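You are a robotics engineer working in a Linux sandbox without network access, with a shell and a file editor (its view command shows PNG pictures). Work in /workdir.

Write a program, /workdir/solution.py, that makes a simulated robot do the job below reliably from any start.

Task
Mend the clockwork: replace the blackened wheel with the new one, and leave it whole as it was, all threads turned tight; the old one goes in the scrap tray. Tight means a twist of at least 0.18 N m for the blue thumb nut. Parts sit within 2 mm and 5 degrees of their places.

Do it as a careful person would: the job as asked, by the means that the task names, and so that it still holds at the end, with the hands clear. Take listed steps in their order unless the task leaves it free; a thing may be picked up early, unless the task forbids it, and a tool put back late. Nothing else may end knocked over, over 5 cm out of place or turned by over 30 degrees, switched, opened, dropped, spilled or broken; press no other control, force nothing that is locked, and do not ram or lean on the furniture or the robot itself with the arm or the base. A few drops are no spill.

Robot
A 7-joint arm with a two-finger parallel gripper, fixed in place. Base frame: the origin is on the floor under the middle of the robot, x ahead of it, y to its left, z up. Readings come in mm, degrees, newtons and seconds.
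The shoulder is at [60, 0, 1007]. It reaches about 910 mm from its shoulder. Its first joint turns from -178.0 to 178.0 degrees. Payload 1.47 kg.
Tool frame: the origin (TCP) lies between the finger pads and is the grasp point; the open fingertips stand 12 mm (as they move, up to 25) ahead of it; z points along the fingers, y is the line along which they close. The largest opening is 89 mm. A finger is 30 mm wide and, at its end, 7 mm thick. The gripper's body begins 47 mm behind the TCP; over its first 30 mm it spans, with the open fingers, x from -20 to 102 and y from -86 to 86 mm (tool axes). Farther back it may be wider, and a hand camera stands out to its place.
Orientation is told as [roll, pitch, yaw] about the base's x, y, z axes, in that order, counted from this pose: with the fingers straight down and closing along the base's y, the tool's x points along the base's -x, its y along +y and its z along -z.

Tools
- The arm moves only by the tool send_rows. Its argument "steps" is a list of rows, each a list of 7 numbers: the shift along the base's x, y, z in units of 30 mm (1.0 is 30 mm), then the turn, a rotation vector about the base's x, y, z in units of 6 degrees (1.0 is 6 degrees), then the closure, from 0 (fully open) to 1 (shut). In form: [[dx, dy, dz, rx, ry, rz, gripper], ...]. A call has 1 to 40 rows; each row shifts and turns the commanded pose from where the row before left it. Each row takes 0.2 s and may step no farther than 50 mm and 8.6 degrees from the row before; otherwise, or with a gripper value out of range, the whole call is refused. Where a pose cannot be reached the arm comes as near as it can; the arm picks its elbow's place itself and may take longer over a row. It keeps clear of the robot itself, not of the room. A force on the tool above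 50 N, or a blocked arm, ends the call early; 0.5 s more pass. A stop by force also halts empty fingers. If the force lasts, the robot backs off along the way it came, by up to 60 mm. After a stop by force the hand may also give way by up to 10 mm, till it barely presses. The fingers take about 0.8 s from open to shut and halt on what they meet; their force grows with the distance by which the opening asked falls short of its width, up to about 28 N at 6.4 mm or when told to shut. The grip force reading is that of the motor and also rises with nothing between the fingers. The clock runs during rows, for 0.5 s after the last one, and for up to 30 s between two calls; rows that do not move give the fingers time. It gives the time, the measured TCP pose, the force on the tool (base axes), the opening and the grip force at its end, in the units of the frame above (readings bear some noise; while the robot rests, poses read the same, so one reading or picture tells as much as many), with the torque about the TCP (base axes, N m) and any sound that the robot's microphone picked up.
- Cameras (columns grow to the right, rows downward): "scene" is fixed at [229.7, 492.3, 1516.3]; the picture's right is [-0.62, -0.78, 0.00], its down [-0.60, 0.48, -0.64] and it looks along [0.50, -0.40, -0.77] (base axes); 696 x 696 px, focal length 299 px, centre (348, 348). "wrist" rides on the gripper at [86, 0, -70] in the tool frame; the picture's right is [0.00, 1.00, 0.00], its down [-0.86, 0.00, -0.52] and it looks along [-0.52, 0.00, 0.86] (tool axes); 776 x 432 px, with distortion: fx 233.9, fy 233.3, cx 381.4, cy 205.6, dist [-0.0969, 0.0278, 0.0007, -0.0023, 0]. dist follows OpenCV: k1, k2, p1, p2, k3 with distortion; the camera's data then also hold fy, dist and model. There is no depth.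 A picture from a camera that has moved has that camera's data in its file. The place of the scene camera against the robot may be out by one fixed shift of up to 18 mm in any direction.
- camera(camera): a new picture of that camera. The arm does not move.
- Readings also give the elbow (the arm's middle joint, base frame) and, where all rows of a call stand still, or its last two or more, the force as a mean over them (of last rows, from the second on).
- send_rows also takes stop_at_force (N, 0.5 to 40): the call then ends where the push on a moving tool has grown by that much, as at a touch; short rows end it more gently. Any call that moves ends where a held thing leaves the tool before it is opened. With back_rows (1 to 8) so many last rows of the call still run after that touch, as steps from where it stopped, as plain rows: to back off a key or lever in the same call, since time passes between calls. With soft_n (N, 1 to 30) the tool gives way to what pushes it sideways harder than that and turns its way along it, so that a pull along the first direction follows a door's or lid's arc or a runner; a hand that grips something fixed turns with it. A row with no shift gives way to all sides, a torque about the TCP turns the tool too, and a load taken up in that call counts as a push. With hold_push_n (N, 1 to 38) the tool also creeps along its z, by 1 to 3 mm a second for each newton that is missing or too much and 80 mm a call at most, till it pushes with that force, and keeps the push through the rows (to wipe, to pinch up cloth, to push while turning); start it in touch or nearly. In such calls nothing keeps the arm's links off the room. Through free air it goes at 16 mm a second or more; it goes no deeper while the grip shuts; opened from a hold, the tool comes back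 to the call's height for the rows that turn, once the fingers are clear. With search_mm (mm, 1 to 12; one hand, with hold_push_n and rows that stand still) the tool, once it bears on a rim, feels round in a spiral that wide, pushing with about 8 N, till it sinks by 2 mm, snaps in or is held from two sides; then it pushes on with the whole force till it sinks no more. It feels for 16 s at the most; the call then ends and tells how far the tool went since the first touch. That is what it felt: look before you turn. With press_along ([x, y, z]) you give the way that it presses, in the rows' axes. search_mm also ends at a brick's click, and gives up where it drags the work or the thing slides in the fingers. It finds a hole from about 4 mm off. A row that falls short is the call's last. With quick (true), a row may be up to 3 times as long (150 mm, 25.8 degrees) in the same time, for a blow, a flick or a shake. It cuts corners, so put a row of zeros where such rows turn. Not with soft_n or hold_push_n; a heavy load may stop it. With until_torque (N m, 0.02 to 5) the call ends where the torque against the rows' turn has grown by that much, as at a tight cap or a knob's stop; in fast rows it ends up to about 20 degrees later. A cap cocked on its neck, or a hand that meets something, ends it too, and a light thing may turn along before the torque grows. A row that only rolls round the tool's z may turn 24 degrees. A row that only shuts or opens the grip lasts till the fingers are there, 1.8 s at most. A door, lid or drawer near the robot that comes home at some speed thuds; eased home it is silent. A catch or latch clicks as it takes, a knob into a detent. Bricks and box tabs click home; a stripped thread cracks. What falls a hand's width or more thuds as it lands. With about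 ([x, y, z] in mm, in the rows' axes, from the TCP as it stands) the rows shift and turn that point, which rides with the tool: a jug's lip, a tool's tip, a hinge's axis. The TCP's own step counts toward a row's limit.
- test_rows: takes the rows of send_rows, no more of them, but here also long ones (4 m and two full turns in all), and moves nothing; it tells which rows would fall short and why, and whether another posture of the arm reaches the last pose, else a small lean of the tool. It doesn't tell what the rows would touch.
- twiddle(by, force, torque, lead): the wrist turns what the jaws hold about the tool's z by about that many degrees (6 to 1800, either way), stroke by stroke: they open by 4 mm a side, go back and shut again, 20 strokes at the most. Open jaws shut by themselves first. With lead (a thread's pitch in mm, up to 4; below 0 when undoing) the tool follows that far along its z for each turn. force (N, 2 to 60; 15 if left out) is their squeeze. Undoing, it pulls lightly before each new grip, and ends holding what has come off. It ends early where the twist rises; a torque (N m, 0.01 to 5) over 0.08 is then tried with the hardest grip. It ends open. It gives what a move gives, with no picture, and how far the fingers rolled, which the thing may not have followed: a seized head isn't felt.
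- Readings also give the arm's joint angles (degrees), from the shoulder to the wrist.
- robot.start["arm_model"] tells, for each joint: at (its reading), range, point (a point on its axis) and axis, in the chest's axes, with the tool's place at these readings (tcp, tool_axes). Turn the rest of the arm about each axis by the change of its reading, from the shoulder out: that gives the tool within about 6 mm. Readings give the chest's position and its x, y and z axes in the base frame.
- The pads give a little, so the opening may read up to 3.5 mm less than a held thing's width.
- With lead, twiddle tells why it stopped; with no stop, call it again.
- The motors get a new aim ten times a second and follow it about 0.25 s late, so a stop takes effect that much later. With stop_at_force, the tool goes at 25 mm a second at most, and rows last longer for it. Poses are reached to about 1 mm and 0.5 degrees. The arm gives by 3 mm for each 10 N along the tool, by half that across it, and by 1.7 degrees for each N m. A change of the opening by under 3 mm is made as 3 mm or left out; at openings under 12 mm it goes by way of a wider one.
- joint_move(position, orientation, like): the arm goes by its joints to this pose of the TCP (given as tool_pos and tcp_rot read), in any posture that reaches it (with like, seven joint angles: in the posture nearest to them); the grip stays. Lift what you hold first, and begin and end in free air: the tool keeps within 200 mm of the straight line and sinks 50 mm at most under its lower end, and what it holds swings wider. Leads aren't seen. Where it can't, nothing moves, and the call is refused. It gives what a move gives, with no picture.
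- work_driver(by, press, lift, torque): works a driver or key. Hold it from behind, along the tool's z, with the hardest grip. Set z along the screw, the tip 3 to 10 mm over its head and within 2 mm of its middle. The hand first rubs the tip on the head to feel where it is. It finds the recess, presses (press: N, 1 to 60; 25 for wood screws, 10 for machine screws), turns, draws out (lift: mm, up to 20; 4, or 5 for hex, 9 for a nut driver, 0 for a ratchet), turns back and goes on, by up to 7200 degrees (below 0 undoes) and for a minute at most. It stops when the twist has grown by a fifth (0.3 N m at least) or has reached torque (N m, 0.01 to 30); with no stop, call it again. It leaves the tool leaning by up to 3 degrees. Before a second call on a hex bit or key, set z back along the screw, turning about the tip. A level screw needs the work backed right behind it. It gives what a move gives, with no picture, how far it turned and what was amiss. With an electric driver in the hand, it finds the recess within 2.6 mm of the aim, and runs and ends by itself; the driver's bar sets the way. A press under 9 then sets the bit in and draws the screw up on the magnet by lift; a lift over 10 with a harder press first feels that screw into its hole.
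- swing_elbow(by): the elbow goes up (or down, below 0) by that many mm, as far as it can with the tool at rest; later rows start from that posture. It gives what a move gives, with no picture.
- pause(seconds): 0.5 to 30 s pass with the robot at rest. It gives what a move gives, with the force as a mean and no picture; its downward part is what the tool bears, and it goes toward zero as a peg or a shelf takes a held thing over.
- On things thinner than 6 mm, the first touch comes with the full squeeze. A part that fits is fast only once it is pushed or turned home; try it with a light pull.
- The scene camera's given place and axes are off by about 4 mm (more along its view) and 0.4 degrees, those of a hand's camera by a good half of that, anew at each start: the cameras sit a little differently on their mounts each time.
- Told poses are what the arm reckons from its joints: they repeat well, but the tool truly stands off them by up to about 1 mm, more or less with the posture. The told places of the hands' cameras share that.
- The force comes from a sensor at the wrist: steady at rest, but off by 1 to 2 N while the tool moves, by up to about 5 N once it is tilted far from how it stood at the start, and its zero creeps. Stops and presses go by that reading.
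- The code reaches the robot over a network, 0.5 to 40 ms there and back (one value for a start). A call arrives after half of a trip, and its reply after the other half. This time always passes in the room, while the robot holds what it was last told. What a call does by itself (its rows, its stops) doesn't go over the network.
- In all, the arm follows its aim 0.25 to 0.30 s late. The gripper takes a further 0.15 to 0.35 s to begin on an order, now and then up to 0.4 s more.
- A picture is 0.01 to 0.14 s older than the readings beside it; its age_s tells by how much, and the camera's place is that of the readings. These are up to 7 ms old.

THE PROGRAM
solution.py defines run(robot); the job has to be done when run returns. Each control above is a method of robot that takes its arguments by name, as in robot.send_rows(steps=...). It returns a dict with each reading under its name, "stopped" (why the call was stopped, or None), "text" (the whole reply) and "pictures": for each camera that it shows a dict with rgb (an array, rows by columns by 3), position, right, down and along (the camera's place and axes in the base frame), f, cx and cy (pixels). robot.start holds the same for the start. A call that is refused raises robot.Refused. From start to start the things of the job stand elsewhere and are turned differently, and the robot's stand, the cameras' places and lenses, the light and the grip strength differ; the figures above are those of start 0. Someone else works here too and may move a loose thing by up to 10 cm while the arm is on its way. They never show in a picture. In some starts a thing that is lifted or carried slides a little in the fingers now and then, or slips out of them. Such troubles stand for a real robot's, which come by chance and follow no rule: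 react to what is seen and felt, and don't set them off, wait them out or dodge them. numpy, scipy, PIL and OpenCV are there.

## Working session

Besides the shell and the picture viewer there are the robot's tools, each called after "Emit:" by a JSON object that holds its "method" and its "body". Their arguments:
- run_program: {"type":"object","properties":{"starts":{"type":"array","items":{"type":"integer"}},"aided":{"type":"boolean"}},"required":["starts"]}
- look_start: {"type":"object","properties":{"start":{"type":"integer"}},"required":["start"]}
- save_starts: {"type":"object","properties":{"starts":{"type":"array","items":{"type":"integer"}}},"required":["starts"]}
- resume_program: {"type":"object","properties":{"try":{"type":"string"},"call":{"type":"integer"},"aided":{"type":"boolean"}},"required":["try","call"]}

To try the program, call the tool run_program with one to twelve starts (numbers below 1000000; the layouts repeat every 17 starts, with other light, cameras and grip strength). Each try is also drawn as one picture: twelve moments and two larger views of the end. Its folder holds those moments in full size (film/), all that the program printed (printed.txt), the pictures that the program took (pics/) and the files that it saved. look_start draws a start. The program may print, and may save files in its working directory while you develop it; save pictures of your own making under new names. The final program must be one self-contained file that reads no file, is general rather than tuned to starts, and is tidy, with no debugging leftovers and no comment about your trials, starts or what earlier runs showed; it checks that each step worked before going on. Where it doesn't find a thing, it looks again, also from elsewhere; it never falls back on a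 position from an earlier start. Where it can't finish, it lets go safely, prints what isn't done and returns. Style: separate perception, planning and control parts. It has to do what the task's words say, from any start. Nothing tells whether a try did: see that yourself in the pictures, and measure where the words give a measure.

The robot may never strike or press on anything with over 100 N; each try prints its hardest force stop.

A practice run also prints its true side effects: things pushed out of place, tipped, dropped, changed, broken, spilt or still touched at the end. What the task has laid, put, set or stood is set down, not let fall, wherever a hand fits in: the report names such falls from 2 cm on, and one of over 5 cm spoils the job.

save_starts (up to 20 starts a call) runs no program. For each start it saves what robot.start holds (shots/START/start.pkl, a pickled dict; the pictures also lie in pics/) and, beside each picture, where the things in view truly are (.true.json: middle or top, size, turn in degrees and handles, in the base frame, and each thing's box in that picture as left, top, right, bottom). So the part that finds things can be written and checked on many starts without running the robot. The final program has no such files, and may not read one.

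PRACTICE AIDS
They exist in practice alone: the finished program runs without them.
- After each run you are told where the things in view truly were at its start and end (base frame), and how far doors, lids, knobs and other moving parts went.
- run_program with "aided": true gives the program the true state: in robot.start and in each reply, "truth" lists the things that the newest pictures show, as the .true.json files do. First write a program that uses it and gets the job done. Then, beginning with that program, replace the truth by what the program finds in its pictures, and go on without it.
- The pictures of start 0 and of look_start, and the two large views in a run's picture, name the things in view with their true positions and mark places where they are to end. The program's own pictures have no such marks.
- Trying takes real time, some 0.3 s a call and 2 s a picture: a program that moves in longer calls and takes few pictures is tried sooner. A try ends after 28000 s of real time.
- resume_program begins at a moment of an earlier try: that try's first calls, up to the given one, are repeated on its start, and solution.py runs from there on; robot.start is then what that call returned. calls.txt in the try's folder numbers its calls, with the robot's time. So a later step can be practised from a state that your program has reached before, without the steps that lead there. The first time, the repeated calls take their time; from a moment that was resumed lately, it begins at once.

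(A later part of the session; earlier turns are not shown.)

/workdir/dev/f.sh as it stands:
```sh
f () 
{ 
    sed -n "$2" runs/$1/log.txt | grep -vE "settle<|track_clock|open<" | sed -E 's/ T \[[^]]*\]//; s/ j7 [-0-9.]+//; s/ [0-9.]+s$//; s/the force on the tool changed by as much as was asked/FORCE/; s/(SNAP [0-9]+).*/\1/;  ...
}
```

```bash
cd /workdir; cat dev/m_core.py dev/t18.py dev/t20.py dev/t25.py; cat dev/mock.py
```

```text
import pickle,glob,sys,time,json,os
for _f in ('a_head','b_solids','c_things','d_vision','e_search','f_plan'):
    if os.path.exists(f'/workdir/dev/src/{_f}.py'): exec(compile(open(f'/workdir/dev/src/{_f}.py').read(),_f,'exec'))
def told_pose(pos,rpy): return pose_of(pos,Rotation.from_euler('xyz',rpy,degrees=True).as_matrix()@FINGERS_DOWN)
def loadv(f,mount):
    v=pickle.load(open(f,'rb')); w=View(v['pictures']['wrist'],told_pose(*v['pose'][:2]),v['pose'][2],mount); w.truth=v.get('truth',[]); w.tag=v.get('tag',''); w.name=f.split('runs/')[-1].replace('_start','/s').replace('.pkl',''); w.opening=v['pose'][2]; return w
def tr(v,name): return [t for t in v.truth if name in t['name']]
def overlay(v,items,centre=None,half=60,sc=4,label=None):
    im=cv2.resize(v.rgb[:,:,::-1],None,fx=sc,fy=sc,interpolation=cv2.INTER_CUBIC)
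    for k,(solids,pose) in enumerate(items):
        P,px,n=v.edges(solids,pose)
        for p in px: cv2.circle(im,tuple(np.round((p+0.5)*sc-0.5).astype(int).tolist()),1,[(0,255,0),(255,0,255),(255,255,0)][k%3],-1)
    if centre is not None:
        c=v.pixels(np.array([centre],float))[0] if len(centre)==3 else np.array(centre)
        im=cv2.getRectSubPix(im,(2*half*sc,2*half*sc),(float(round(c[0]*sc))-0.5,float(round(c[1]*sc))-0.5))
    cv2.putText(im,label or (v.name+' '+v.tag),(4,14),0,0.45,(0,255,0),1)
    return im
def ortho(v,pose,xr,yr,z,res):
    X,Y=np.meshgrid(np.arange(xr[0],xr[1],res)+res/2,np.arange(yr[1],yr[0],-res)-res/2)
    P=apply(pose,np.dstack([X,Y,np.full(X.shape,float(z))]))
    return cv2.remap(v.rgb[:,:,::-1].copy(),v.pixels(P),None,cv2.INTER_CUBIC)
def mont(ims,cols,out='/workdir/dev/m0.png'):
    ims=list(ims)
    while len(ims)%cols: ims.append(np.zeros_like(ims[0]))
    cv2.imwrite(out,np.vstack([np.hstack(ims[i:i+cols]) for i in range(0,len(ims),cols)]))
def clock_truth(v):
    t=tr(v,'clockwork plate')[0]; c=np.array(t['centre'],float); c[:2]-=30*direction(t['yaw']+90)[:2]
    return flat_pose(c[0],c[1],780,t['yaw'])
def parts():
    S=Scene(); return dict(new=S.new,black=S.old,copper=S.copper,silver=S.silver,nut=S.nuts[0],bridge=S.bridge)
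MM=pickle.load(open('/workdir/dev/mounts.pkl','rb')) if os.path.exists('/workdir/dev/mounts.pkl') else {}
def lv(r,s,i):
    f=f'/workdir/runs/{r}_start{s}/v{int(i):03d}.pkl'; v=pickle.load(open(f,'rb')); return loadv(f,v['mount'].copy())
def from_truth(thing,V,t):
    """best fit near the told centre with the told tilt"""
    best=[]
    for yaw in range(0,360,15):
        p=flat_pose(0,0,0,yaw)@pose_of(rotation=turn((0,t['tilt'],0))); p=shifted(p,np.array(t['centre'])-thing.middle(p))
        best.append((match(thing.solids,p,V,blur=2.0),p))
    return best_of(refine(thing,p,V,[2,2,2,5,5]) for _,p in sorted(best,key=lambda x:-x[0])[:5])
exec(open('/workdir/dev/m_core.py').read())
P=parts()
def lv(f):
    v=pickle.load(open(f,'rb')); return loadv(f,v['mount'].copy())
ims=[]
for a in sys.argv[2:]:
    r,s,n,k,half=a.split(','); half=int(half)
    v=lv(f'/workdir/runs/{r}_start{s}/v{int(n):03d}.pkl'); ts=tr(v,k)
    t=min(ts,key=lambda t:np.linalg.norm(np.array(t['centre'][:2])-v.tool[:2,3])); print(a,t)
    ims.append(cv2.resize(overlay(v,[],np.array(t['centre'],float),half=half,sc=4),(400,400),interpolation=cv2.INTER_AREA))
mont(ims,int(sys.argv[1]))
exec(open('/workdir/dev/m_core.py').read())
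def lv(f):
    v=pickle.load(open(f,'rb')); return loadv(f,v['mount'].copy())
ims=[]
for a in sys.argv[2:]:
    r,s,n,x,y,z,half=a.split(',')
    v=lv(f'/workdir/runs/{r}_start{s}/v{int(n):03d}.pkl'); c=np.array([x,y,z],float)
    print(n,[(t['name'][:12],t['centre'],t['tilt']) for t in v.truth if 'centre' in t and np.linalg.norm(np.array(t['centre'])-c)<70])
    ims.append(cv2.resize(overlay(v,[],c,half=int(half),sc=4),(400,400),interpolation=cv2.INTER_AREA))
mont(ims,int(sys.argv[1]))
# whole pictures: cols run,start,n ...
exec(open('/workdir/dev/m_core.py').read())
ims=[]
for a in sys.argv[2:]:
    r,s,n=a.split(',')
    v=pickle.load(open(f'/workdir/runs/{r}_start{s}/v{int(n):03d}.pkl','rb'))
    im=v['pictures']['wrist']['rgb'][:,:,::-1].copy(); cv2.putText(im,a,(4,14),0,0.5,(0,255,0),1); ims.append(im)
    print(a,[(t['name'][:14],t.get('centre',t.get('top')),t.get('tilt')) for t in v.get('truth',[])])
mont(ims,int(sys.argv[1]))
"""Offline logic test: perfect arm, toy physics, perception stubbed by truth. usage: mock.py layout seed [trouble]"""
import sys,os,pickle,glob,copy
os.makedirs('/tmp/mock',exist_ok=True); os.chdir('/tmp/mock')
src=open('/workdir/solution.py').read(); cut=src.find('# ---- DEV recorder')
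exec(compile(src[:cut] if cut>0 else src,'solution.py','exec'))
L=int(sys.argv[1]); rng=np.random.default_rng(int(sys.argv[2])); TROUBLE=float(sys.argv[3]) if len(sys.argv)>3 else 0
D=pickle.load(open('/workdir/dev/d13.pkl','rb'))[L]; PK=[pickle.load(open(f'/workdir/runs/011_start{L}/v00{i}.pkl','rb')) for i in range(3)]
W=Scene(); W.put_clock(D[0]); W.tray.pose=flat_pose(*D[1][:2,3],780,heading(D[1][:,0])); W.new.pose=D[2].copy(); W.new.pose[2,3]=780
for n in W.nuts: n.thread=-0.02
twin=lambda t:[x for x in (W.clock,W.tray,*W.parts) if x.name==t.name][0]
def search(thing,views,centre,radius,levels=(0,),count=6):
    w=twin(thing); return [(0.6,w.pose.copy())] if np.abs(w.pose[:2,3]-centre[:2]).max()<radius else []
def calibrate(p,v): return 0.7,W.clock.pose.copy()
def track_clock(s,v): return (0.7,W.clock.pose.copy()) if np.linalg.norm(s.clock.pose[:2,3]-W.clock.pose[:2,3])<6 else (0.1,s.clock.pose)
def on_its_pin(s,p,v): return (0.6,twin(p).pose.copy()) if twin(p).mounted else (0.1,s.seat_of(p))
def confirm(s,t,v): return (0.6,twin(t).pose.copy()) if np.linalg.norm(twin(t).middle()-t.middle())<5 else (0.1,t.pose)
def in_hand(p,v): return 0.6,twin(p).pose.copy()
def refine(t,p,*a,**k): return 0.6,twin(t).pose.copy()
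def match(*a,**k): return 0.5
def floor(p):
    seat=W.seat_of(p)
    if np.linalg.norm(p.pose[:2,3]-seat[:2,3])<2: return seat[2,3]+(6.0 if p in W.nuts else 0),True
    return 780+4*(np.linalg.norm(p.pose[:2,3]-W.tray.pose[:2,3])<30),False
class Robot:
    class Refused(Exception): pass
    def __init__(s): s.T=tool_pose([430,50,1100],0); s.op=88.7; s.p=None; s.t=0; s.tz=0; s.k=0; s.start=dict(s.reply(),pictures=PK[0]['pictures'])
    def reply(s,st=None):
        return dict(time=round(s.t,1),tool_pos=s.T[:3,3].round(2).tolist(),tcp_rot=Rotation.from_matrix(s.T[:3,:3]@FINGERS_DOWN).as_euler('xyz',degrees=True).round(2).tolist(),opening=s.op,ft_torque=[0,0,s.tz],stopped=st,force=[0,0,0],finger_force=0,text='',**{'joint angles':[0]*7})
    def camera(s,camera):
        s.k+=1; return dict(pictures=PK[min(s.k-1,2)]['pictures'],truth=[dict(name=x.name,centre=x.middle().tolist(),tilt=round(tilt_of(x.pose)),yaw=heading(x.pose[:,0])) for x in W.things()])
    def pause(s,seconds): return s.reply()
    def test_rows(s,steps): return dict(text='ok')
    def joint_move(s,position,orientation,like): s.T=pose_of(position,Rotation.from_euler('xyz',orientation,degrees=True).as_matrix()@FINGERS_DOWN); return s.reply()
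    def scatter(s,p):
        tilt=p.rests[rng.integers(len(p.rests))]; z=-p.underside(pose_of(rotation=turn((0,tilt,0)))); xy=np.array([520,200])+rng.uniform(-40,40,2)
        p.pose=pose_of((*xy,780+z),turn(rng.uniform(0,360)*UP)@turn((0,tilt,0))); p.mounted=False; p.overturned=tilt>70
    def send_rows(s,steps,**o):
        assert 1<=len(steps)<=40; s.t+=0.5; s.tz=0
        for r in steps:
            d,w=np.array(r[:3])*30,np.array(r[3:6])*6; s.t+=0.2
            assert np.linalg.norm(d)<=50 and 0<=r[6]<=1 and (np.linalg.norm(w)<=8.6 or (abs(w[2])<=24.001 and np.hypot(*w[:2])<1e-6 and tilt_of(s.T)>177)),r
            if r[6]==1 and s.p is None and s.op>0:
                tips=apply(s.T,[0,0,22]); [setattr(p,'overturned',s.op>2*p.solids[0].radius+5) for p in W.parts if p.period==72]; dd=lambda p:np.linalg.norm(apply(p.pose,[0,0,p.solids[0].low if p.overturned else p.neck+3])-tips); near=sorted([p for p in W.parts if dd(p)<18],key=dd)
                s.p=near[0] if near else None; s.p and s.p.overturned and print('   rim grip',s.p.name,round(tilt_of(s.p.pose)),'lean',round(attitude(s.T)[1])); s.op=s.p.width if near else 0
            elif r[6]<1 and s.p and not s.p.mounted and '_D' in globals() and s.p.underside(s.p.pose)>865: s.scatter(s.p); s.p=None; s.op=(1-r[6])*88.7
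            elif r[6]<1:
                if s.p and not s.p.mounted:
                    z,on=floor(s.p); q=s.p; gap=q.underside(q.pose)-z; tl=tilt_of(q.pose); assert gap<(18 if q.overturned or tl>20 else 3),('dropped',gap); rest=min(q.rests,key=lambda r:abs(r-tl)); q.overturned and print('   tumble',round(tl),'->',round(rest),'gap',round(gap,1),'lean',round(attitude(s.T)[1])); q.overturned=rest>70; q.pose=pose_of(q.pose[:3,3],turn(heading(q.pose[:,2])*UP)@turn((0,rest,0))) if tl>4 else q.pose; q.pose[2,3]+=z-q.underside(q.pose); s.p.mounted=on
                    if on and s.p in W.nuts: s.p.thread=6.0
                s.p=None; s.op=(1-r[6])*88.7
            T=pose_of(s.T[:3,3]+d,turn(w)@s.T[:3,:3]); p=s.p
            assert overreach(T)<10,('reach',T[:3,3]); assert 2<bearing(T[:3,3])-attitude(T)[0]<350
            if p in W.nuts and 'hold_push_n' in o and not p.mounted and floor(p)[1]: p.mounted=True; p.thread=6.0
            if p and p.mounted and p in W.nuts:
                if abs(w[2])>0.5:
                    p.thread=min(p.thread+w[2]/360,6.0); s.tz=max(0,-p.thread*360*0.015)
                    if p.thread<-0.08: p.thread=-0.08
                    p.pose=shifted(W.seat_of(p),p.thread*UP); s.T=T
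                    if s.tz>o.get('until_torque',9): return s.reply('torque')
                    continue
                if d[2]>1.5 and p.thread<5.85: s.T=shifted(s.T,UP); return s.reply('force')
                if d[2]>1.5: p.mounted=False
                else: s.T=T; continue
            if p is W.bridge and p.mounted and all(n.mounted for n in W.nuts): W.put_clock(T@inverse(s.T)@W.clock.pose)
            elif p:
                p.mounted=False; p.pose=T@inverse(s.T)@p.pose; z,on=floor(p)
                u=lowest_point(p,inverse(T)@p.pose,T)
                if u<z-0.01 and d[2]<0:
                    s.T=shifted(T,(z-u)*UP); p.pose[2,3]+=z-u; return s.reply('force')
                if p.pose[2,3]>800 and rng.random()<TROUBLE:
                    s.T=T; s.p=None; s.op=0; s.scatter(p); return s.reply('the held thing left the tool')
            elif rng.random()<TROUBLE/4:
                q=[x for x in W.parts if not x.mounted and x is not W.old]
                if q: s.scatter(q[rng.integers(len(q))])
            s.T=T
        return s.reply()
if cut>0: exec(compile(src[cut:],'rec','exec'))
R=Robot(); run(R)
print('END t',round(R.t),[(p.name[:6],p.mounted) for p in W.parts if p.mounted==(p is W.old)],W.is_in_tray(W.old),[round(n.thread*360) for n in W.nuts],(W.clock.pose-D[0])[:2,3].round(1))
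```

```bash
cd /workdir; . dev/f.sh; echo 202; f 019_start202 "261,340p" 170 | grep -v "^DEV state" | head -70
```

```text
202
#242 _dev_move<travel [730.3, 62.3, 899.2] [-0.1, -0.2, -12.8] F [-0.7, 0.4, -0.9] op 38.7 0.1  
PRINT Setback: the second thumb nut slipped out of the fingers (DEV).
#243 wait<_p0 [730.1, 62.3, 898.4] [0.0, -0.1, -12.8] F [-0.36, 0.42, -0.96] op 38.7 0.0  
#245 test_rows can_reach<travel<views_from every row is in reach
#246 move<_dev_move [679.0, -39.7, 904.7] [0.1, 0.0, -65.0] F [-0.1, 0.3, -0.8] op 88.4 0.0  
#247 SNAP 23
#248 test_rows can_reach<travel<views_from every row is in reach
#249 move<_dev_move [720.9, 78.7, 905.1] [-0.2, -0.1, -65.0] F [0.0, -0.2, -0.5] op 88.4 0.1  
#250 SNAP 24
#251 test_rows can_reach<travel<views_from every row is in reach
#252 move<_dev_move [756.0, 35.2, 905.3] [0.0, 0.1, -64.6] F [-0.2, 0.6, -0.7] op 88.4 0.1  
#253 SNAP 25
DEV truth second thumb nut {'name': 'blue thumb nut', 'centre': [756.0, 59.0, 818.0], 'size': [26.0, 25.0, 13.0], 'yaw': 20.0, 'tilt': 145, 'foot_top_z': [806.0, 831.0]} 
#254 test_rows can_reach<travel<views_from every row is in reach
#255 move<_dev_move [650.5, 13.7, 905.2] [0.1, -0.1, -105.1] F [-0.3, 0.5, 0.1] op 88.4 0.0  
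#256 SNAP 26
#257 test_rows can_reach<travel<views_from every row is in reach
#258 move<_dev_move [752.1, 76.7, 905.6] [0.1, -0.1, -104.9] F [-0.8, 0.4, -0.6] op 88.4 0.0  
#259 SNAP 27
#260 test_rows can_reach<travel<views_from every row is in reach
#261 move<_dev_move [754.0, -28.4, 904.5] [-0.4, 0.3, -105.2] F [-0.1, 0.5, -1.0] op 88.4 0.1  
#262 SNAP 28
#263 test_rows can_reach<travel<views_from every row is in reach
#264 move<_dev_move [750.8, -50.7, 904.6] [0.3, -0.2, -25.0] F [-0.4, 0.5, -0.9] op 88.4 0.0  
#265 SNAP 29
#266 test_rows can_reach<travel<views_from every row is in reach
#267 move<_dev_move [738.0, 67.5, 904.8] [-0.1, 0.1, -25.2] F [-0.5, 0.3, -0.9] op 88.4 0.0  
#268 SNAP 30
#269 test_rows can_reach<travel<views_from every row is in reach
#270 move<_dev_move [748.6, 95.7, 904.6] [0.1, -0.2, -25.3] F [-0.4, 0.6, -0.9] op 88.4 0.0  
#271 SNAP 31
DEV fit 0.26 [753.6  61.8 822.3] y39.0 t146.8 [-0.5 -0.3 -1.1] local [61. 34. 38.] 636e756d70792e5f636f72652e6d756c746961727261790a5f7265636f6e7374727563740a70300a28636e7
#273 test_rows can_reach<first_in_reach<pick_up every row is in reach
#274 test_rows can_reach<travel<approach every row is in reach
#275 move<_dev_move [746.6, 92.5, 903.1] [0.1, 6.7, -50.2] F [-0.4, 0.5, -0.4] op 36.3 0.1  
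PRINT Setback: a move fell short (out of reach).
#276 wait<_p0 [746.5, 92.5, 903.1] [0.1, 6.6, -50.1] F [-0.34, 0.26, -0.64] op 36.3 0.1  
#278 test_rows can_reach<travel<views_from every row is in reach
#279 move<_dev_move [703.9, -41.2, 904.6] [0.0, 0.1, -65.2] F [-0.4, 0.3, -0.7] op 88.9 0.1  
#280 SNAP 32
#281 test_rows can_reach<travel<views_from every row is in reach
#282 move<_dev_move [747.5, 75.0, 905.0] [0.0, 0.0, -65.2] F [-0.3, 0.4, -0.9] op 88.9 0.0  
#283 SNAP 33
#284 test_rows can_reach<travel<views_from every row is in reach
#285 move<_dev_move [750.7, 28.4, 905.4] [0.0, 0.1, -65.1] F [-0.4, 0.4, -1.2] op 88.9 0.0  
#286 SNAP 34
DEV truth second thumb nut {'name': 'blue thumb nut', 'centre': [756.0, 59.0, 818.0], 'size': [26.0, 25.0, 13.0], 'yaw': 20.0, 'tilt': 145, 'foot_top_z': [806.0, 831.0]} 
#287 test_rows can_reach<travel<views_from every row is in reach
#288 move<_dev_move [651.4, 15.1, 904.0] [-0.1, -0.3, -105.4] F [-0.1, 0.4, -1.2] op 88.9 0.2  
#289 SNAP 35
#290 test_rows can_reach<travel<views_from every row is in reach
#291 move<_dev_move [750.3, 77.7, 904.2] [0.1, -0.1, -105.1] F [-0.3, 0.2, -1.0] op 88.9 0.0  
#292 SNAP 36
#293 test_rows can_reach<travel<views_from every row is in reach
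#294 move<_dev_move [754.8, -28.4, 906.2] [0.0, 0.2, -105.2] F [-0.4, -0.1, -0.6] op 88.9 0.1  
#295 SNAP 37
#296 test_rows can_reach<travel<views_from every row is in reach
#297 move<_dev_move [752.2, -51.0, 905.8] [0.0, -0.2, -24.9] F [-0.2, 0.2, -1.0] op 88.9 0.0  
#298 SNAP 38
#299 test_rows can_reach<travel<views_from every row is in reach
#300 move<_dev_move [737.7, 67.1, 904.7] [-0.1, -0.3, -25.1] F [-0.4, -0.2, -0.5] op 88.9 0.0  
#301 SNAP 39
#302 test_rows can_reach<travel<views_from every row is in reach
#303 move<_dev_move [748.9, 95.3, 905.0] [0.0, 0.4, -25.2] F [-0.2, 0.4, -1.2] op 88.9 0.1  
#304 SNAP 40
DEV fit 0.24 [753.7  62.3 822. ] y38.7 t147.3 [-0.5  0.3 -1.5] local [61. 34. 38.] 636e756d70792e5f636f72652e6d756c746961727261790a5f7265636f6e7374727563740a70300a28636e7
#306 test_rows can_reach<first_in_reach<pick_up would fall short: row 3 (row 3: the arm is stretched; short by 3.0 mm and 12.0 degrees; another posture of the arm reaches
#307 test_rows can_reach<first_in_reach<pick_up every row is in reach
#308 test_rows can_reach<travel<approach every row is in reach
#309 move<_dev_move [746.7, 92.2, 903.2] [-0.2, 6.2, -50.3] F [-0.3, 0.4, -1.0] op 37.2 0.2  
```

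```bash
cd /workdir; . dev/f.sh; echo 203; f 019_start203 "312,420p" 150 | grep -v "^DEV state" | grep -vE "views_from|can_reach|SNAP" | head -50
```

```text
203
#286 _dev_move<travel [697.5, 183.9, 898.2] [-0.2, -0.3, -9.2] F [0.4, -0.1, 0.3] op 38.7 0.2  
PRINT Setback: the second thumb nut slipped out of the fingers (DEV).
#287 wait<_p0 [697.8, 183.8, 897.9] [-0.2, -0.2, -9.2] F [0.1, 0.07, -0.1] op 38.7 0.1  
#290 move<_dev_move [667.2, 74.4, 904.4] [0.4, 0.4, -54.3] F [0.1, 0.1, -0.2] op 89.0 0.0  
#293 move<_dev_move [688.4, 200.4, 905.0] [-0.1, -0.2, -53.8] F [0.2, 0.1, -0.5] op 89.0 0.0  
#296 move<_dev_move [736.1, 162.3, 905.3] [0.0, -0.1, -53.8] F [-0.2, 0.0, -0.4] op 89.0 0.0  
DEV truth second thumb nut {'name': 'blue thumb nut', 'centre': [718.0, 156.0, 825.0], 'size': [26.0, 25.0, 13.0], 'yaw': -9.0, 'tilt': 25, 'foot_top_
#299 move<_dev_move [646.7, 67.7, 904.7] [0.0, -0.1, -76.7] F [-0.1, 0.2, -0.3] op 89.0 0.0  
#302 move<_dev_move [713.6, 174.0, 906.3] [-0.3, 0.2, -76.7] F [0.0, 0.0, -0.1] op 89.0 0.2  
#305 move<_dev_move [747.6, 98.1, 905.0] [0.0, -0.1, -76.7] F [-0.1, 0.1, -0.4] op 89.0 0.1  
#308 move<_dev_move [753.4, 49.5, 904.2] [0.1, 0.1, -16.7] F [0.0, 0.0, -0.3] op 89.0 0.0  
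#311 move<_dev_move [699.0, 161.9, 905.1] [0.0, 0.0, -16.7] F [0.2, 0.0, -0.2] op 89.0 0.0  
#314 move<_dev_move [724.9, 196.7, 905.2] [0.0, 0.2, -16.7] F [0.3, 0.0, -0.2] op 89.0 0.2  
DEV fit 0.62 [715.6 152.  819. ] y-9.1 t24.4 [-0.  -2.8 -0. ] local [46. 29. 46.] 636e756d70792e5f636f72652e6d756c746961727261790a5f7265636f6e73747275
#319 move<_dev_move [717.2, 157.2, 897.5] [0.0, 16.2, -152.2] F [0.0, 0.0, -0.1] op 36.8 0.2  
#320 feel<approach [718.1, 157.0, 872.8] [-0.2, 15.7, -152.1] F [0.0, 0.2, -0.1] op 36.8 0.1  
    confirm ['second thumb nut'] (0.62, [715.8 152.3 819.3] y-9.1 t24.4)  ERR [ 0.2 -2.4  0.2] tilt 25
#322 feel<grip [718.4, 156.8, 872.3] [-0.1, 15.7, -152.1] F [-0.3, 0.2, 1.3] op 36.8 0.1 row 3: FORCE 
PRINT Setback: the fingers did not get down to the second thumb nut.
#323 wait<_p0 [718.2, 156.8, 872.4] [-0.1, 15.7, -152.1] F [-0.18, 0.02, 0.28] op 36.8 0.1  
#324 feel<rise [717.4, 156.7, 897.6] [0.3, 15.9, -151.9] F [0.2, 0.3, -0.2] op 36.8 0.0  
#327 move<_dev_move [681.6, 45.5, 904.8] [0.0, -0.4, -56.8] F [0.3, 0.4, -0.2] op 89.0 0.0  
#330 move<_dev_move [707.8, 168.4, 905.3] [-0.3, -0.1, -56.8] F [0.3, -0.1, -0.1] op 89.0 0.2  
#333 move<_dev_move [742.4, 129.1, 905.1] [0.3, 0.3, -56.6] F [0.3, 0.1, 0.1] op 89.0 0.0  
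DEV truth second thumb nut {'name': 'blue thumb nut', 'centre': [718.0, 156.0, 825.0], 'size': [26.0, 25.0, 13.0], 'yaw': -9.0, 'tilt': 25, 'foot_top_
#336 move<_dev_move [647.0, 66.7, 905.5] [0.2, 0.2, -77.1] F [0.3, 0.2, 0.1] op 89.0 0.0  
#339 move<_dev_move [713.9, 174.9, 905.3] [-0.4, -0.2, -76.6] F [0.2, -0.2, 0.3] op 89.0 0.1  
#342 move<_dev_move [747.1, 99.5, 904.8] [0.1, 0.2, -76.6] F [0.0, 0.4, -0.4] op 89.0 0.0  
#345 move<_dev_move [754.4, 48.6, 904.0] [0.2, 0.0, -16.5] F [0.2, 0.0, -0.5] op 89.0 0.0  
#348 move<_dev_move [699.3, 160.9, 905.4] [-0.1, -0.2, -16.7] F [0.1, -0.1, -0.3] op 89.0 0.1  
#351 move<_dev_move [725.6, 196.0, 905.5] [-0.2, -0.1, -16.9] F [0.9, -0.2, 0.4] op 89.0 0.1  
DEV fit 0.58 [715.5 152.3 819.3] y-10.7 t25.6 [-0.  -2.5  0.1] local [45. 29. 45.] 636e756d70792e5f636f72652e6d756c746961727261790a5f7265636f6e7374727
#356 move<_dev_move [718.7, 158.0, 897.0] [-0.1, 12.0, -153.0] F [-0.1, 0.2, -0.2] op 37.8 0.0  
#357 feel<approach [718.7, 157.1, 872.4] [-0.1, 11.9, -153.0] F [0.0, -0.1, -0.5] op 37.8 0.1  
    confirm ['second thumb nut'] (0.64, [715.8 152.2 819.4] y-10.7 t25.6)  ERR [ 0.3 -2.6  0.3] tilt 25
#360 feel<grip [720.1, 157.4, 871.6] [0.4, 12.1, -152.9] F [0.0, 0.1, -0.1] op 37.8 0.1 row 3: FORCE 
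PRINT Setback: the fingers did not get down to the second thumb nut.
#361 wait<_p0 [720.2, 157.4, 871.6] [0.4, 12.2, -152.9] F [-0.02, 0.07, 0.18] op 37.8 0.4  
#362 feel<rise [719.5, 157.3, 896.3] [-0.1, 12.0, -153.0] F [0.1, 0.1, -0.1] op 37.8 0.1  
#365 move<_dev_move [681.7, 45.2, 905.6] [-0.1, 0.3, -56.8] F [0.1, 0.0, -0.3] op 88.3 0.1  
#368 move<_dev_move [707.6, 170.1, 905.5] [0.1, -0.2, -57.1] F [0.1, 0.1, -0.4] op 88.3 0.1  
#371 move<_dev_move [743.3, 127.2, 904.9] [0.1, -0.1, -57.0] F [0.4, 0.0, 0.0] op 88.3 0.1  
DEV truth second thumb nut {'name': 'blue thumb nut', 'centre': [718.0, 156.0, 825.0], 'size': [26.0, 25.0, 13.0], 'yaw': -9.0, 'tilt': 25, 'foot_top_
#374 move<_dev_move [646.8, 68.6, 904.8] [0.1, -0.1, -76.5] F [0.1, 0.1, -0.1] op 88.3 0.1  
#377 move<_dev_move [713.3, 174.2, 906.1] [-0.1, 0.3, -76.6] F [0.0, 0.0, -0.2] op 88.3 0.1  
#380 move<_dev_move [747.5, 98.3, 903.8] [-0.2, 0.3, -76.6] F [0.3, 0.2, -0.4] op 88.3 0.1  
```

```bash
cd /workdir; for s in 203 202 209 210 211 201 205; do echo == $s; grep -nE "SNAP.*check<pick_up" runs/019_start$s/log.txt | tail -7 | awk '{print $3}' | tr '\n' ' '; echo; grep -E "DEV truth" runs/019_start$s/log.txt | tail -1 | cut -c1-170; done
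```

```text
== 203
43 53 63 73 83 93 103 
DEV truth second thumb nut {'name': 'blue thumb nut', 'centre': [718.0, 156.0, 825.0], 'size': [26.0, 25.0, 13.0], 'yaw': -9.0, 'tilt': 25, 'foot_top_z': [812.0, 839.0]} 
== 202
19 68 78 
DEV truth second thumb nut {'name': 'blue thumb nut', 'centre': [756.0, 59.0, 818.0], 'size': [26.0, 25.0, 13.0], 'yaw': 20.0, 'tilt': 145, 'foot_top_z': [806.0, 831.0]} 
== 209
108 118 128 138 148 158 168 
DEV truth silver wheel {'name': 'silver escape wheel', 'centre': [701.0, 172.0, 823.0], 'size': [41.0, 41.0, 30.0], 'yaw': -9.0, 'tilt': 65, 'foot_top_z': [794.0, 853.0]}
== 210
19 29 39 49 59 69 79 
DEV truth first thumb nut {'name': 'blue thumb nut', 'centre': [654.0, 343.0, 792.0], 'size': [26.0, 25.0, 13.0], 'yaw': 22.0, 'tilt': 90, 'foot_top_z': [776.0, 809.0]} e
== 211
38 48 58 68 78 88 98 
DEV truth silver wheel {'name': 'silver escape wheel', 'centre': [651.0, 241.0, 796.0], 'size': [41.0, 41.0, 30.0], 'yaw': 105.0, 'tilt': 146, 'foot_top_z': [772.0, 820.0
== 201
25 35 45 55 65 75 85 
DEV truth bridge {'name': 'brass bridge', 'centre': [648.0, 222.0, 812.0], 'size': [168.0, 16.0, 8.0], 'yaw': -48.0, 'tilt': 94, 'foot_top_z': [780.0, 843.0]} expected [6
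== 205
47 57 67 77 87 97 107 
DEV truth bridge {'name': 'brass bridge', 'centre': [664.0, 168.0, 823.0], 'size': [168.0, 16.0, 8.0], 'yaw': 2.0, 'tilt': 89, 'foot_top_z': [812.0, 835.0]} expected [664
```

```bash
cd /workdir; python dev/t20.py 4 019,203,43,718,156,825,80 019,203,41,718,156,825,70 019,202,68,756,59,818,80 019,202,30,756,59,818,70 019,209,108,701,172,823,90 019,210,19,654,343,792,90 019,211,38,651,241,796,100 019,211,36,651,241,796,90 019,201,25,648,222,812,130 019,201,23,648,222,812,130 019,205,47,664,168,823,130 019,205,45,664,168,823,130 >/dev/null
```

```text
(no output)
```

View /workdir/dev/m0.png

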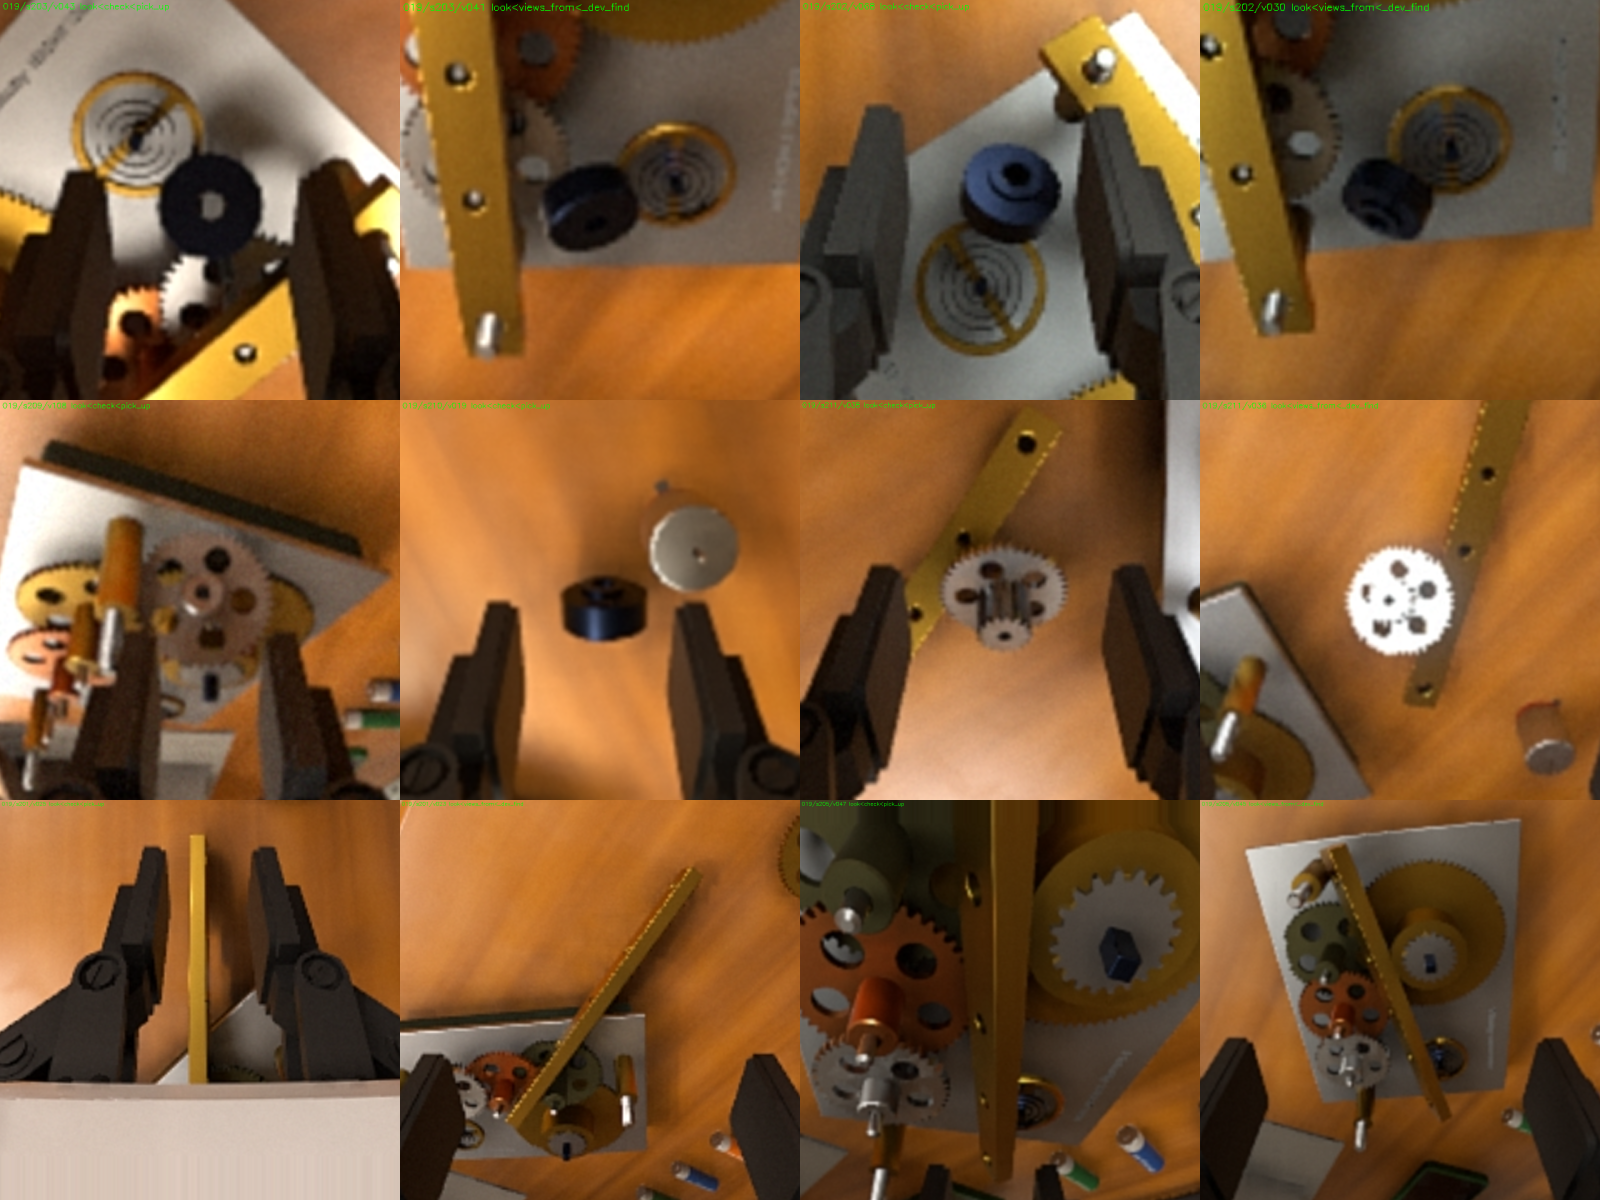

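```bash
cd /workdir; . dev/f.sh; f 019_start209 "319,420p" 150 | grep -v "^DEV state" | grep -vE "views_from|can_reach|move<" | head -40; grep -i bridge runs/019_start209/printed.txt | head; ls runs/019_start209 | grep -v "^v"
```

```text
PRINT Setback: the bridge slipped out of the fingers (DEV).
#294 wait<_p0 [644.0, 283.6, 897.2] [0.2, 0.1, -40.3] F [0.18, 0.07, -0.07] op 29.6 0.1  
#298 SNAP 28
#301 SNAP 29
#304 SNAP 30
DEV truth bridge {'name': 'brass bridge', 'centre': [634.0, 248.0, 784.0], 'size': [168.0, 16.0, 8.0], 'yaw': -44.0, 'tilt': 180, 'foot_top_z': [780.0
#307 SNAP 31
#310 SNAP 32
#313 SNAP 33
#316 SNAP 34
#319 SNAP 35
#322 SNAP 36
DEV fit 0.60 [632.7 248.8 788.8] y-44.3 t166.1 [-1.9  0.1  0.9] local [-166.   -2.    4.] 636e756d70792e5f636f72652e6d756c746961727261790a5f7265636f6e
#327 feel<approach [623.2, 257.8, 827.8] [-0.4, -16.0, -44.0] F [0.4, 0.2, 0.1] op 28.4 0.0  
#328 SNAP 37
    confirm ['bridge'] (0.61, [633.6 248.7 787.6] y-44.3 t167.3)  ERR [-1.   0.1 -0.3] tilt 180
#330 feel<grip [623.4, 257.2, 808.3] [0.2, -16.0, -44.1] F [0.2, 1.0, 2.7] op 28.4 0.0  
#336 shut<grip [624.5, 257.3, 808.3] [0.1, -16.1, -44.1] F [-2.38, 0.95, 11.65] op 15.9 28.3  
#338 feel<rise [623.1, 255.0, 961.9] [-0.3, -16.1, -44.1] F [0.3, 0.1, -1.5] op 15.9 28.0  
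#341 feel<approach [597.7, 327.6, 910.9] [0.1, 56.0, -50.0] F [0.2, -0.6, -1.3] op 15.9 27.8  
#342 SNAP 38
    in_hand ['bridge'] (0.07, [588.5 340.5 892.6] y-49.7 t107.7)  HELD [-6.3  1.2 23.4] y179.9 t20.2 slant 164.1 ERR [ 2.4 -2.2  1.3] tilt 91
#343 feel<set_down [597.4, 328.2, 890.4] [0.0, 56.0, -50.1] F [0.1, -0.3, -1.6] op 15.9 27.4  
#344 feel<set_down [598.1, 327.3, 884.6] [0.0, 56.1, -50.1] F [-0.2, 0.1, 0.4] op 15.9 27.8 row 7: FORCE 
#346 feel<set_down [597.2, 327.4, 983.3] [0.0, 56.1, -50.0] F [-0.2, -0.4, -0.1] op 32.5 0.2  
#347 SNAP 39
    confirm ['bridge'] (0.12, [588.8 338.2 780. ] y-50.4 t0.0)  ERR [ 59.8 -74.8 -20. ] tilt 166
#351 SNAP 40
#354 SNAP 41
#359 SNAP 42
DEV truth bridge {'name': 'brass bridge', 'centre': [529.0, 413.0, 804.0], 'size': [168.0, 16.0, 8.0], 'yaw': -51.0, 'tilt': 166, 'foot_top_z': [780.0
#364 SNAP 43
#367 SNAP 44
#372 SNAP 45
#377 SNAP 46
#380 SNAP 47
#385 SNAP 48
Setback: the bridge slipped out of the fingers (DEV).
Stopped: too many setbacks. Not done: fit the silver wheel; fit the bridge; fit the first thumb nut; fit the second thumb nut; leave the clockwork in its place; see that the blackened wheel lies in the scrap tray.
calls.txt
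film
film.png
log.txt
pics
printed.txt
solution.py
```

```bash
cd /workdir; python dev/t20.py 4 019,209,37,634,248,784,100 019,209,32,634,248,784,100 019,209,35,634,248,784,100 019,209,29,634,248,784,100 >/dev/null; cp dev/m0.png dev/m1.png; grep -nE "SNAP.*(check<pick_up|check_load|set_down)|STEP" runs/019_start200/log.txt | grep -A3 "bridge" | head; grep "DEV truth bridge" runs/019_start20[678]/log.txt | cut -c1-150; grep -A12 "DEV truth bridge" runs/019_start208/log.txt | grep SNAP
```

```text
350:STEP park bridge
407:#369 SNAP 52 look<check<pick_up
422:#383 SNAP 53 look<set_down<park
430:STEP park silver wheel
--
808:STEP install bridge
815:#712 SNAP 117 look<check<pick_up
833:STEP install first thumb nut
840:#731 SNAP 120 look<check<pick_up
runs/019_start206/log.txt:DEV truth bridge {'name': 'brass bridge', 'centre': [751.0, 199.0, 784.0], 'size': [168.0, 16.0, 8.0], 'yaw': -35.0, 'tilt':
runs/019_start207/log.txt:DEV truth bridge {'name': 'brass bridge', 'centre': [573.0, 35.0, 823.0], 'size': [168.0, 16.0, 8.0], 'yaw': -6.0, 'tilt': 1
runs/019_start207/log.txt:DEV truth bridge {'name': 'brass bridge', 'centre': [612.0, 130.0, 784.0], 'size': [168.0, 16.0, 8.0], 'yaw': -12.0, 'tilt':
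runs/019_start208/log.txt:DEV truth bridge {'name': 'brass bridge', 'centre': [666.0, 250.0, 784.0], 'size': [168.0, 16.0, 8.0], 'yaw': -22.0, 'tilt':
#861 SNAP 135 look<views_from<_dev_find
#864 SNAP 136 look<views_from<_dev_find
#867 SNAP 137 look<views_from<_dev_find
#870 SNAP 138 look<views_from<_dev_find
```

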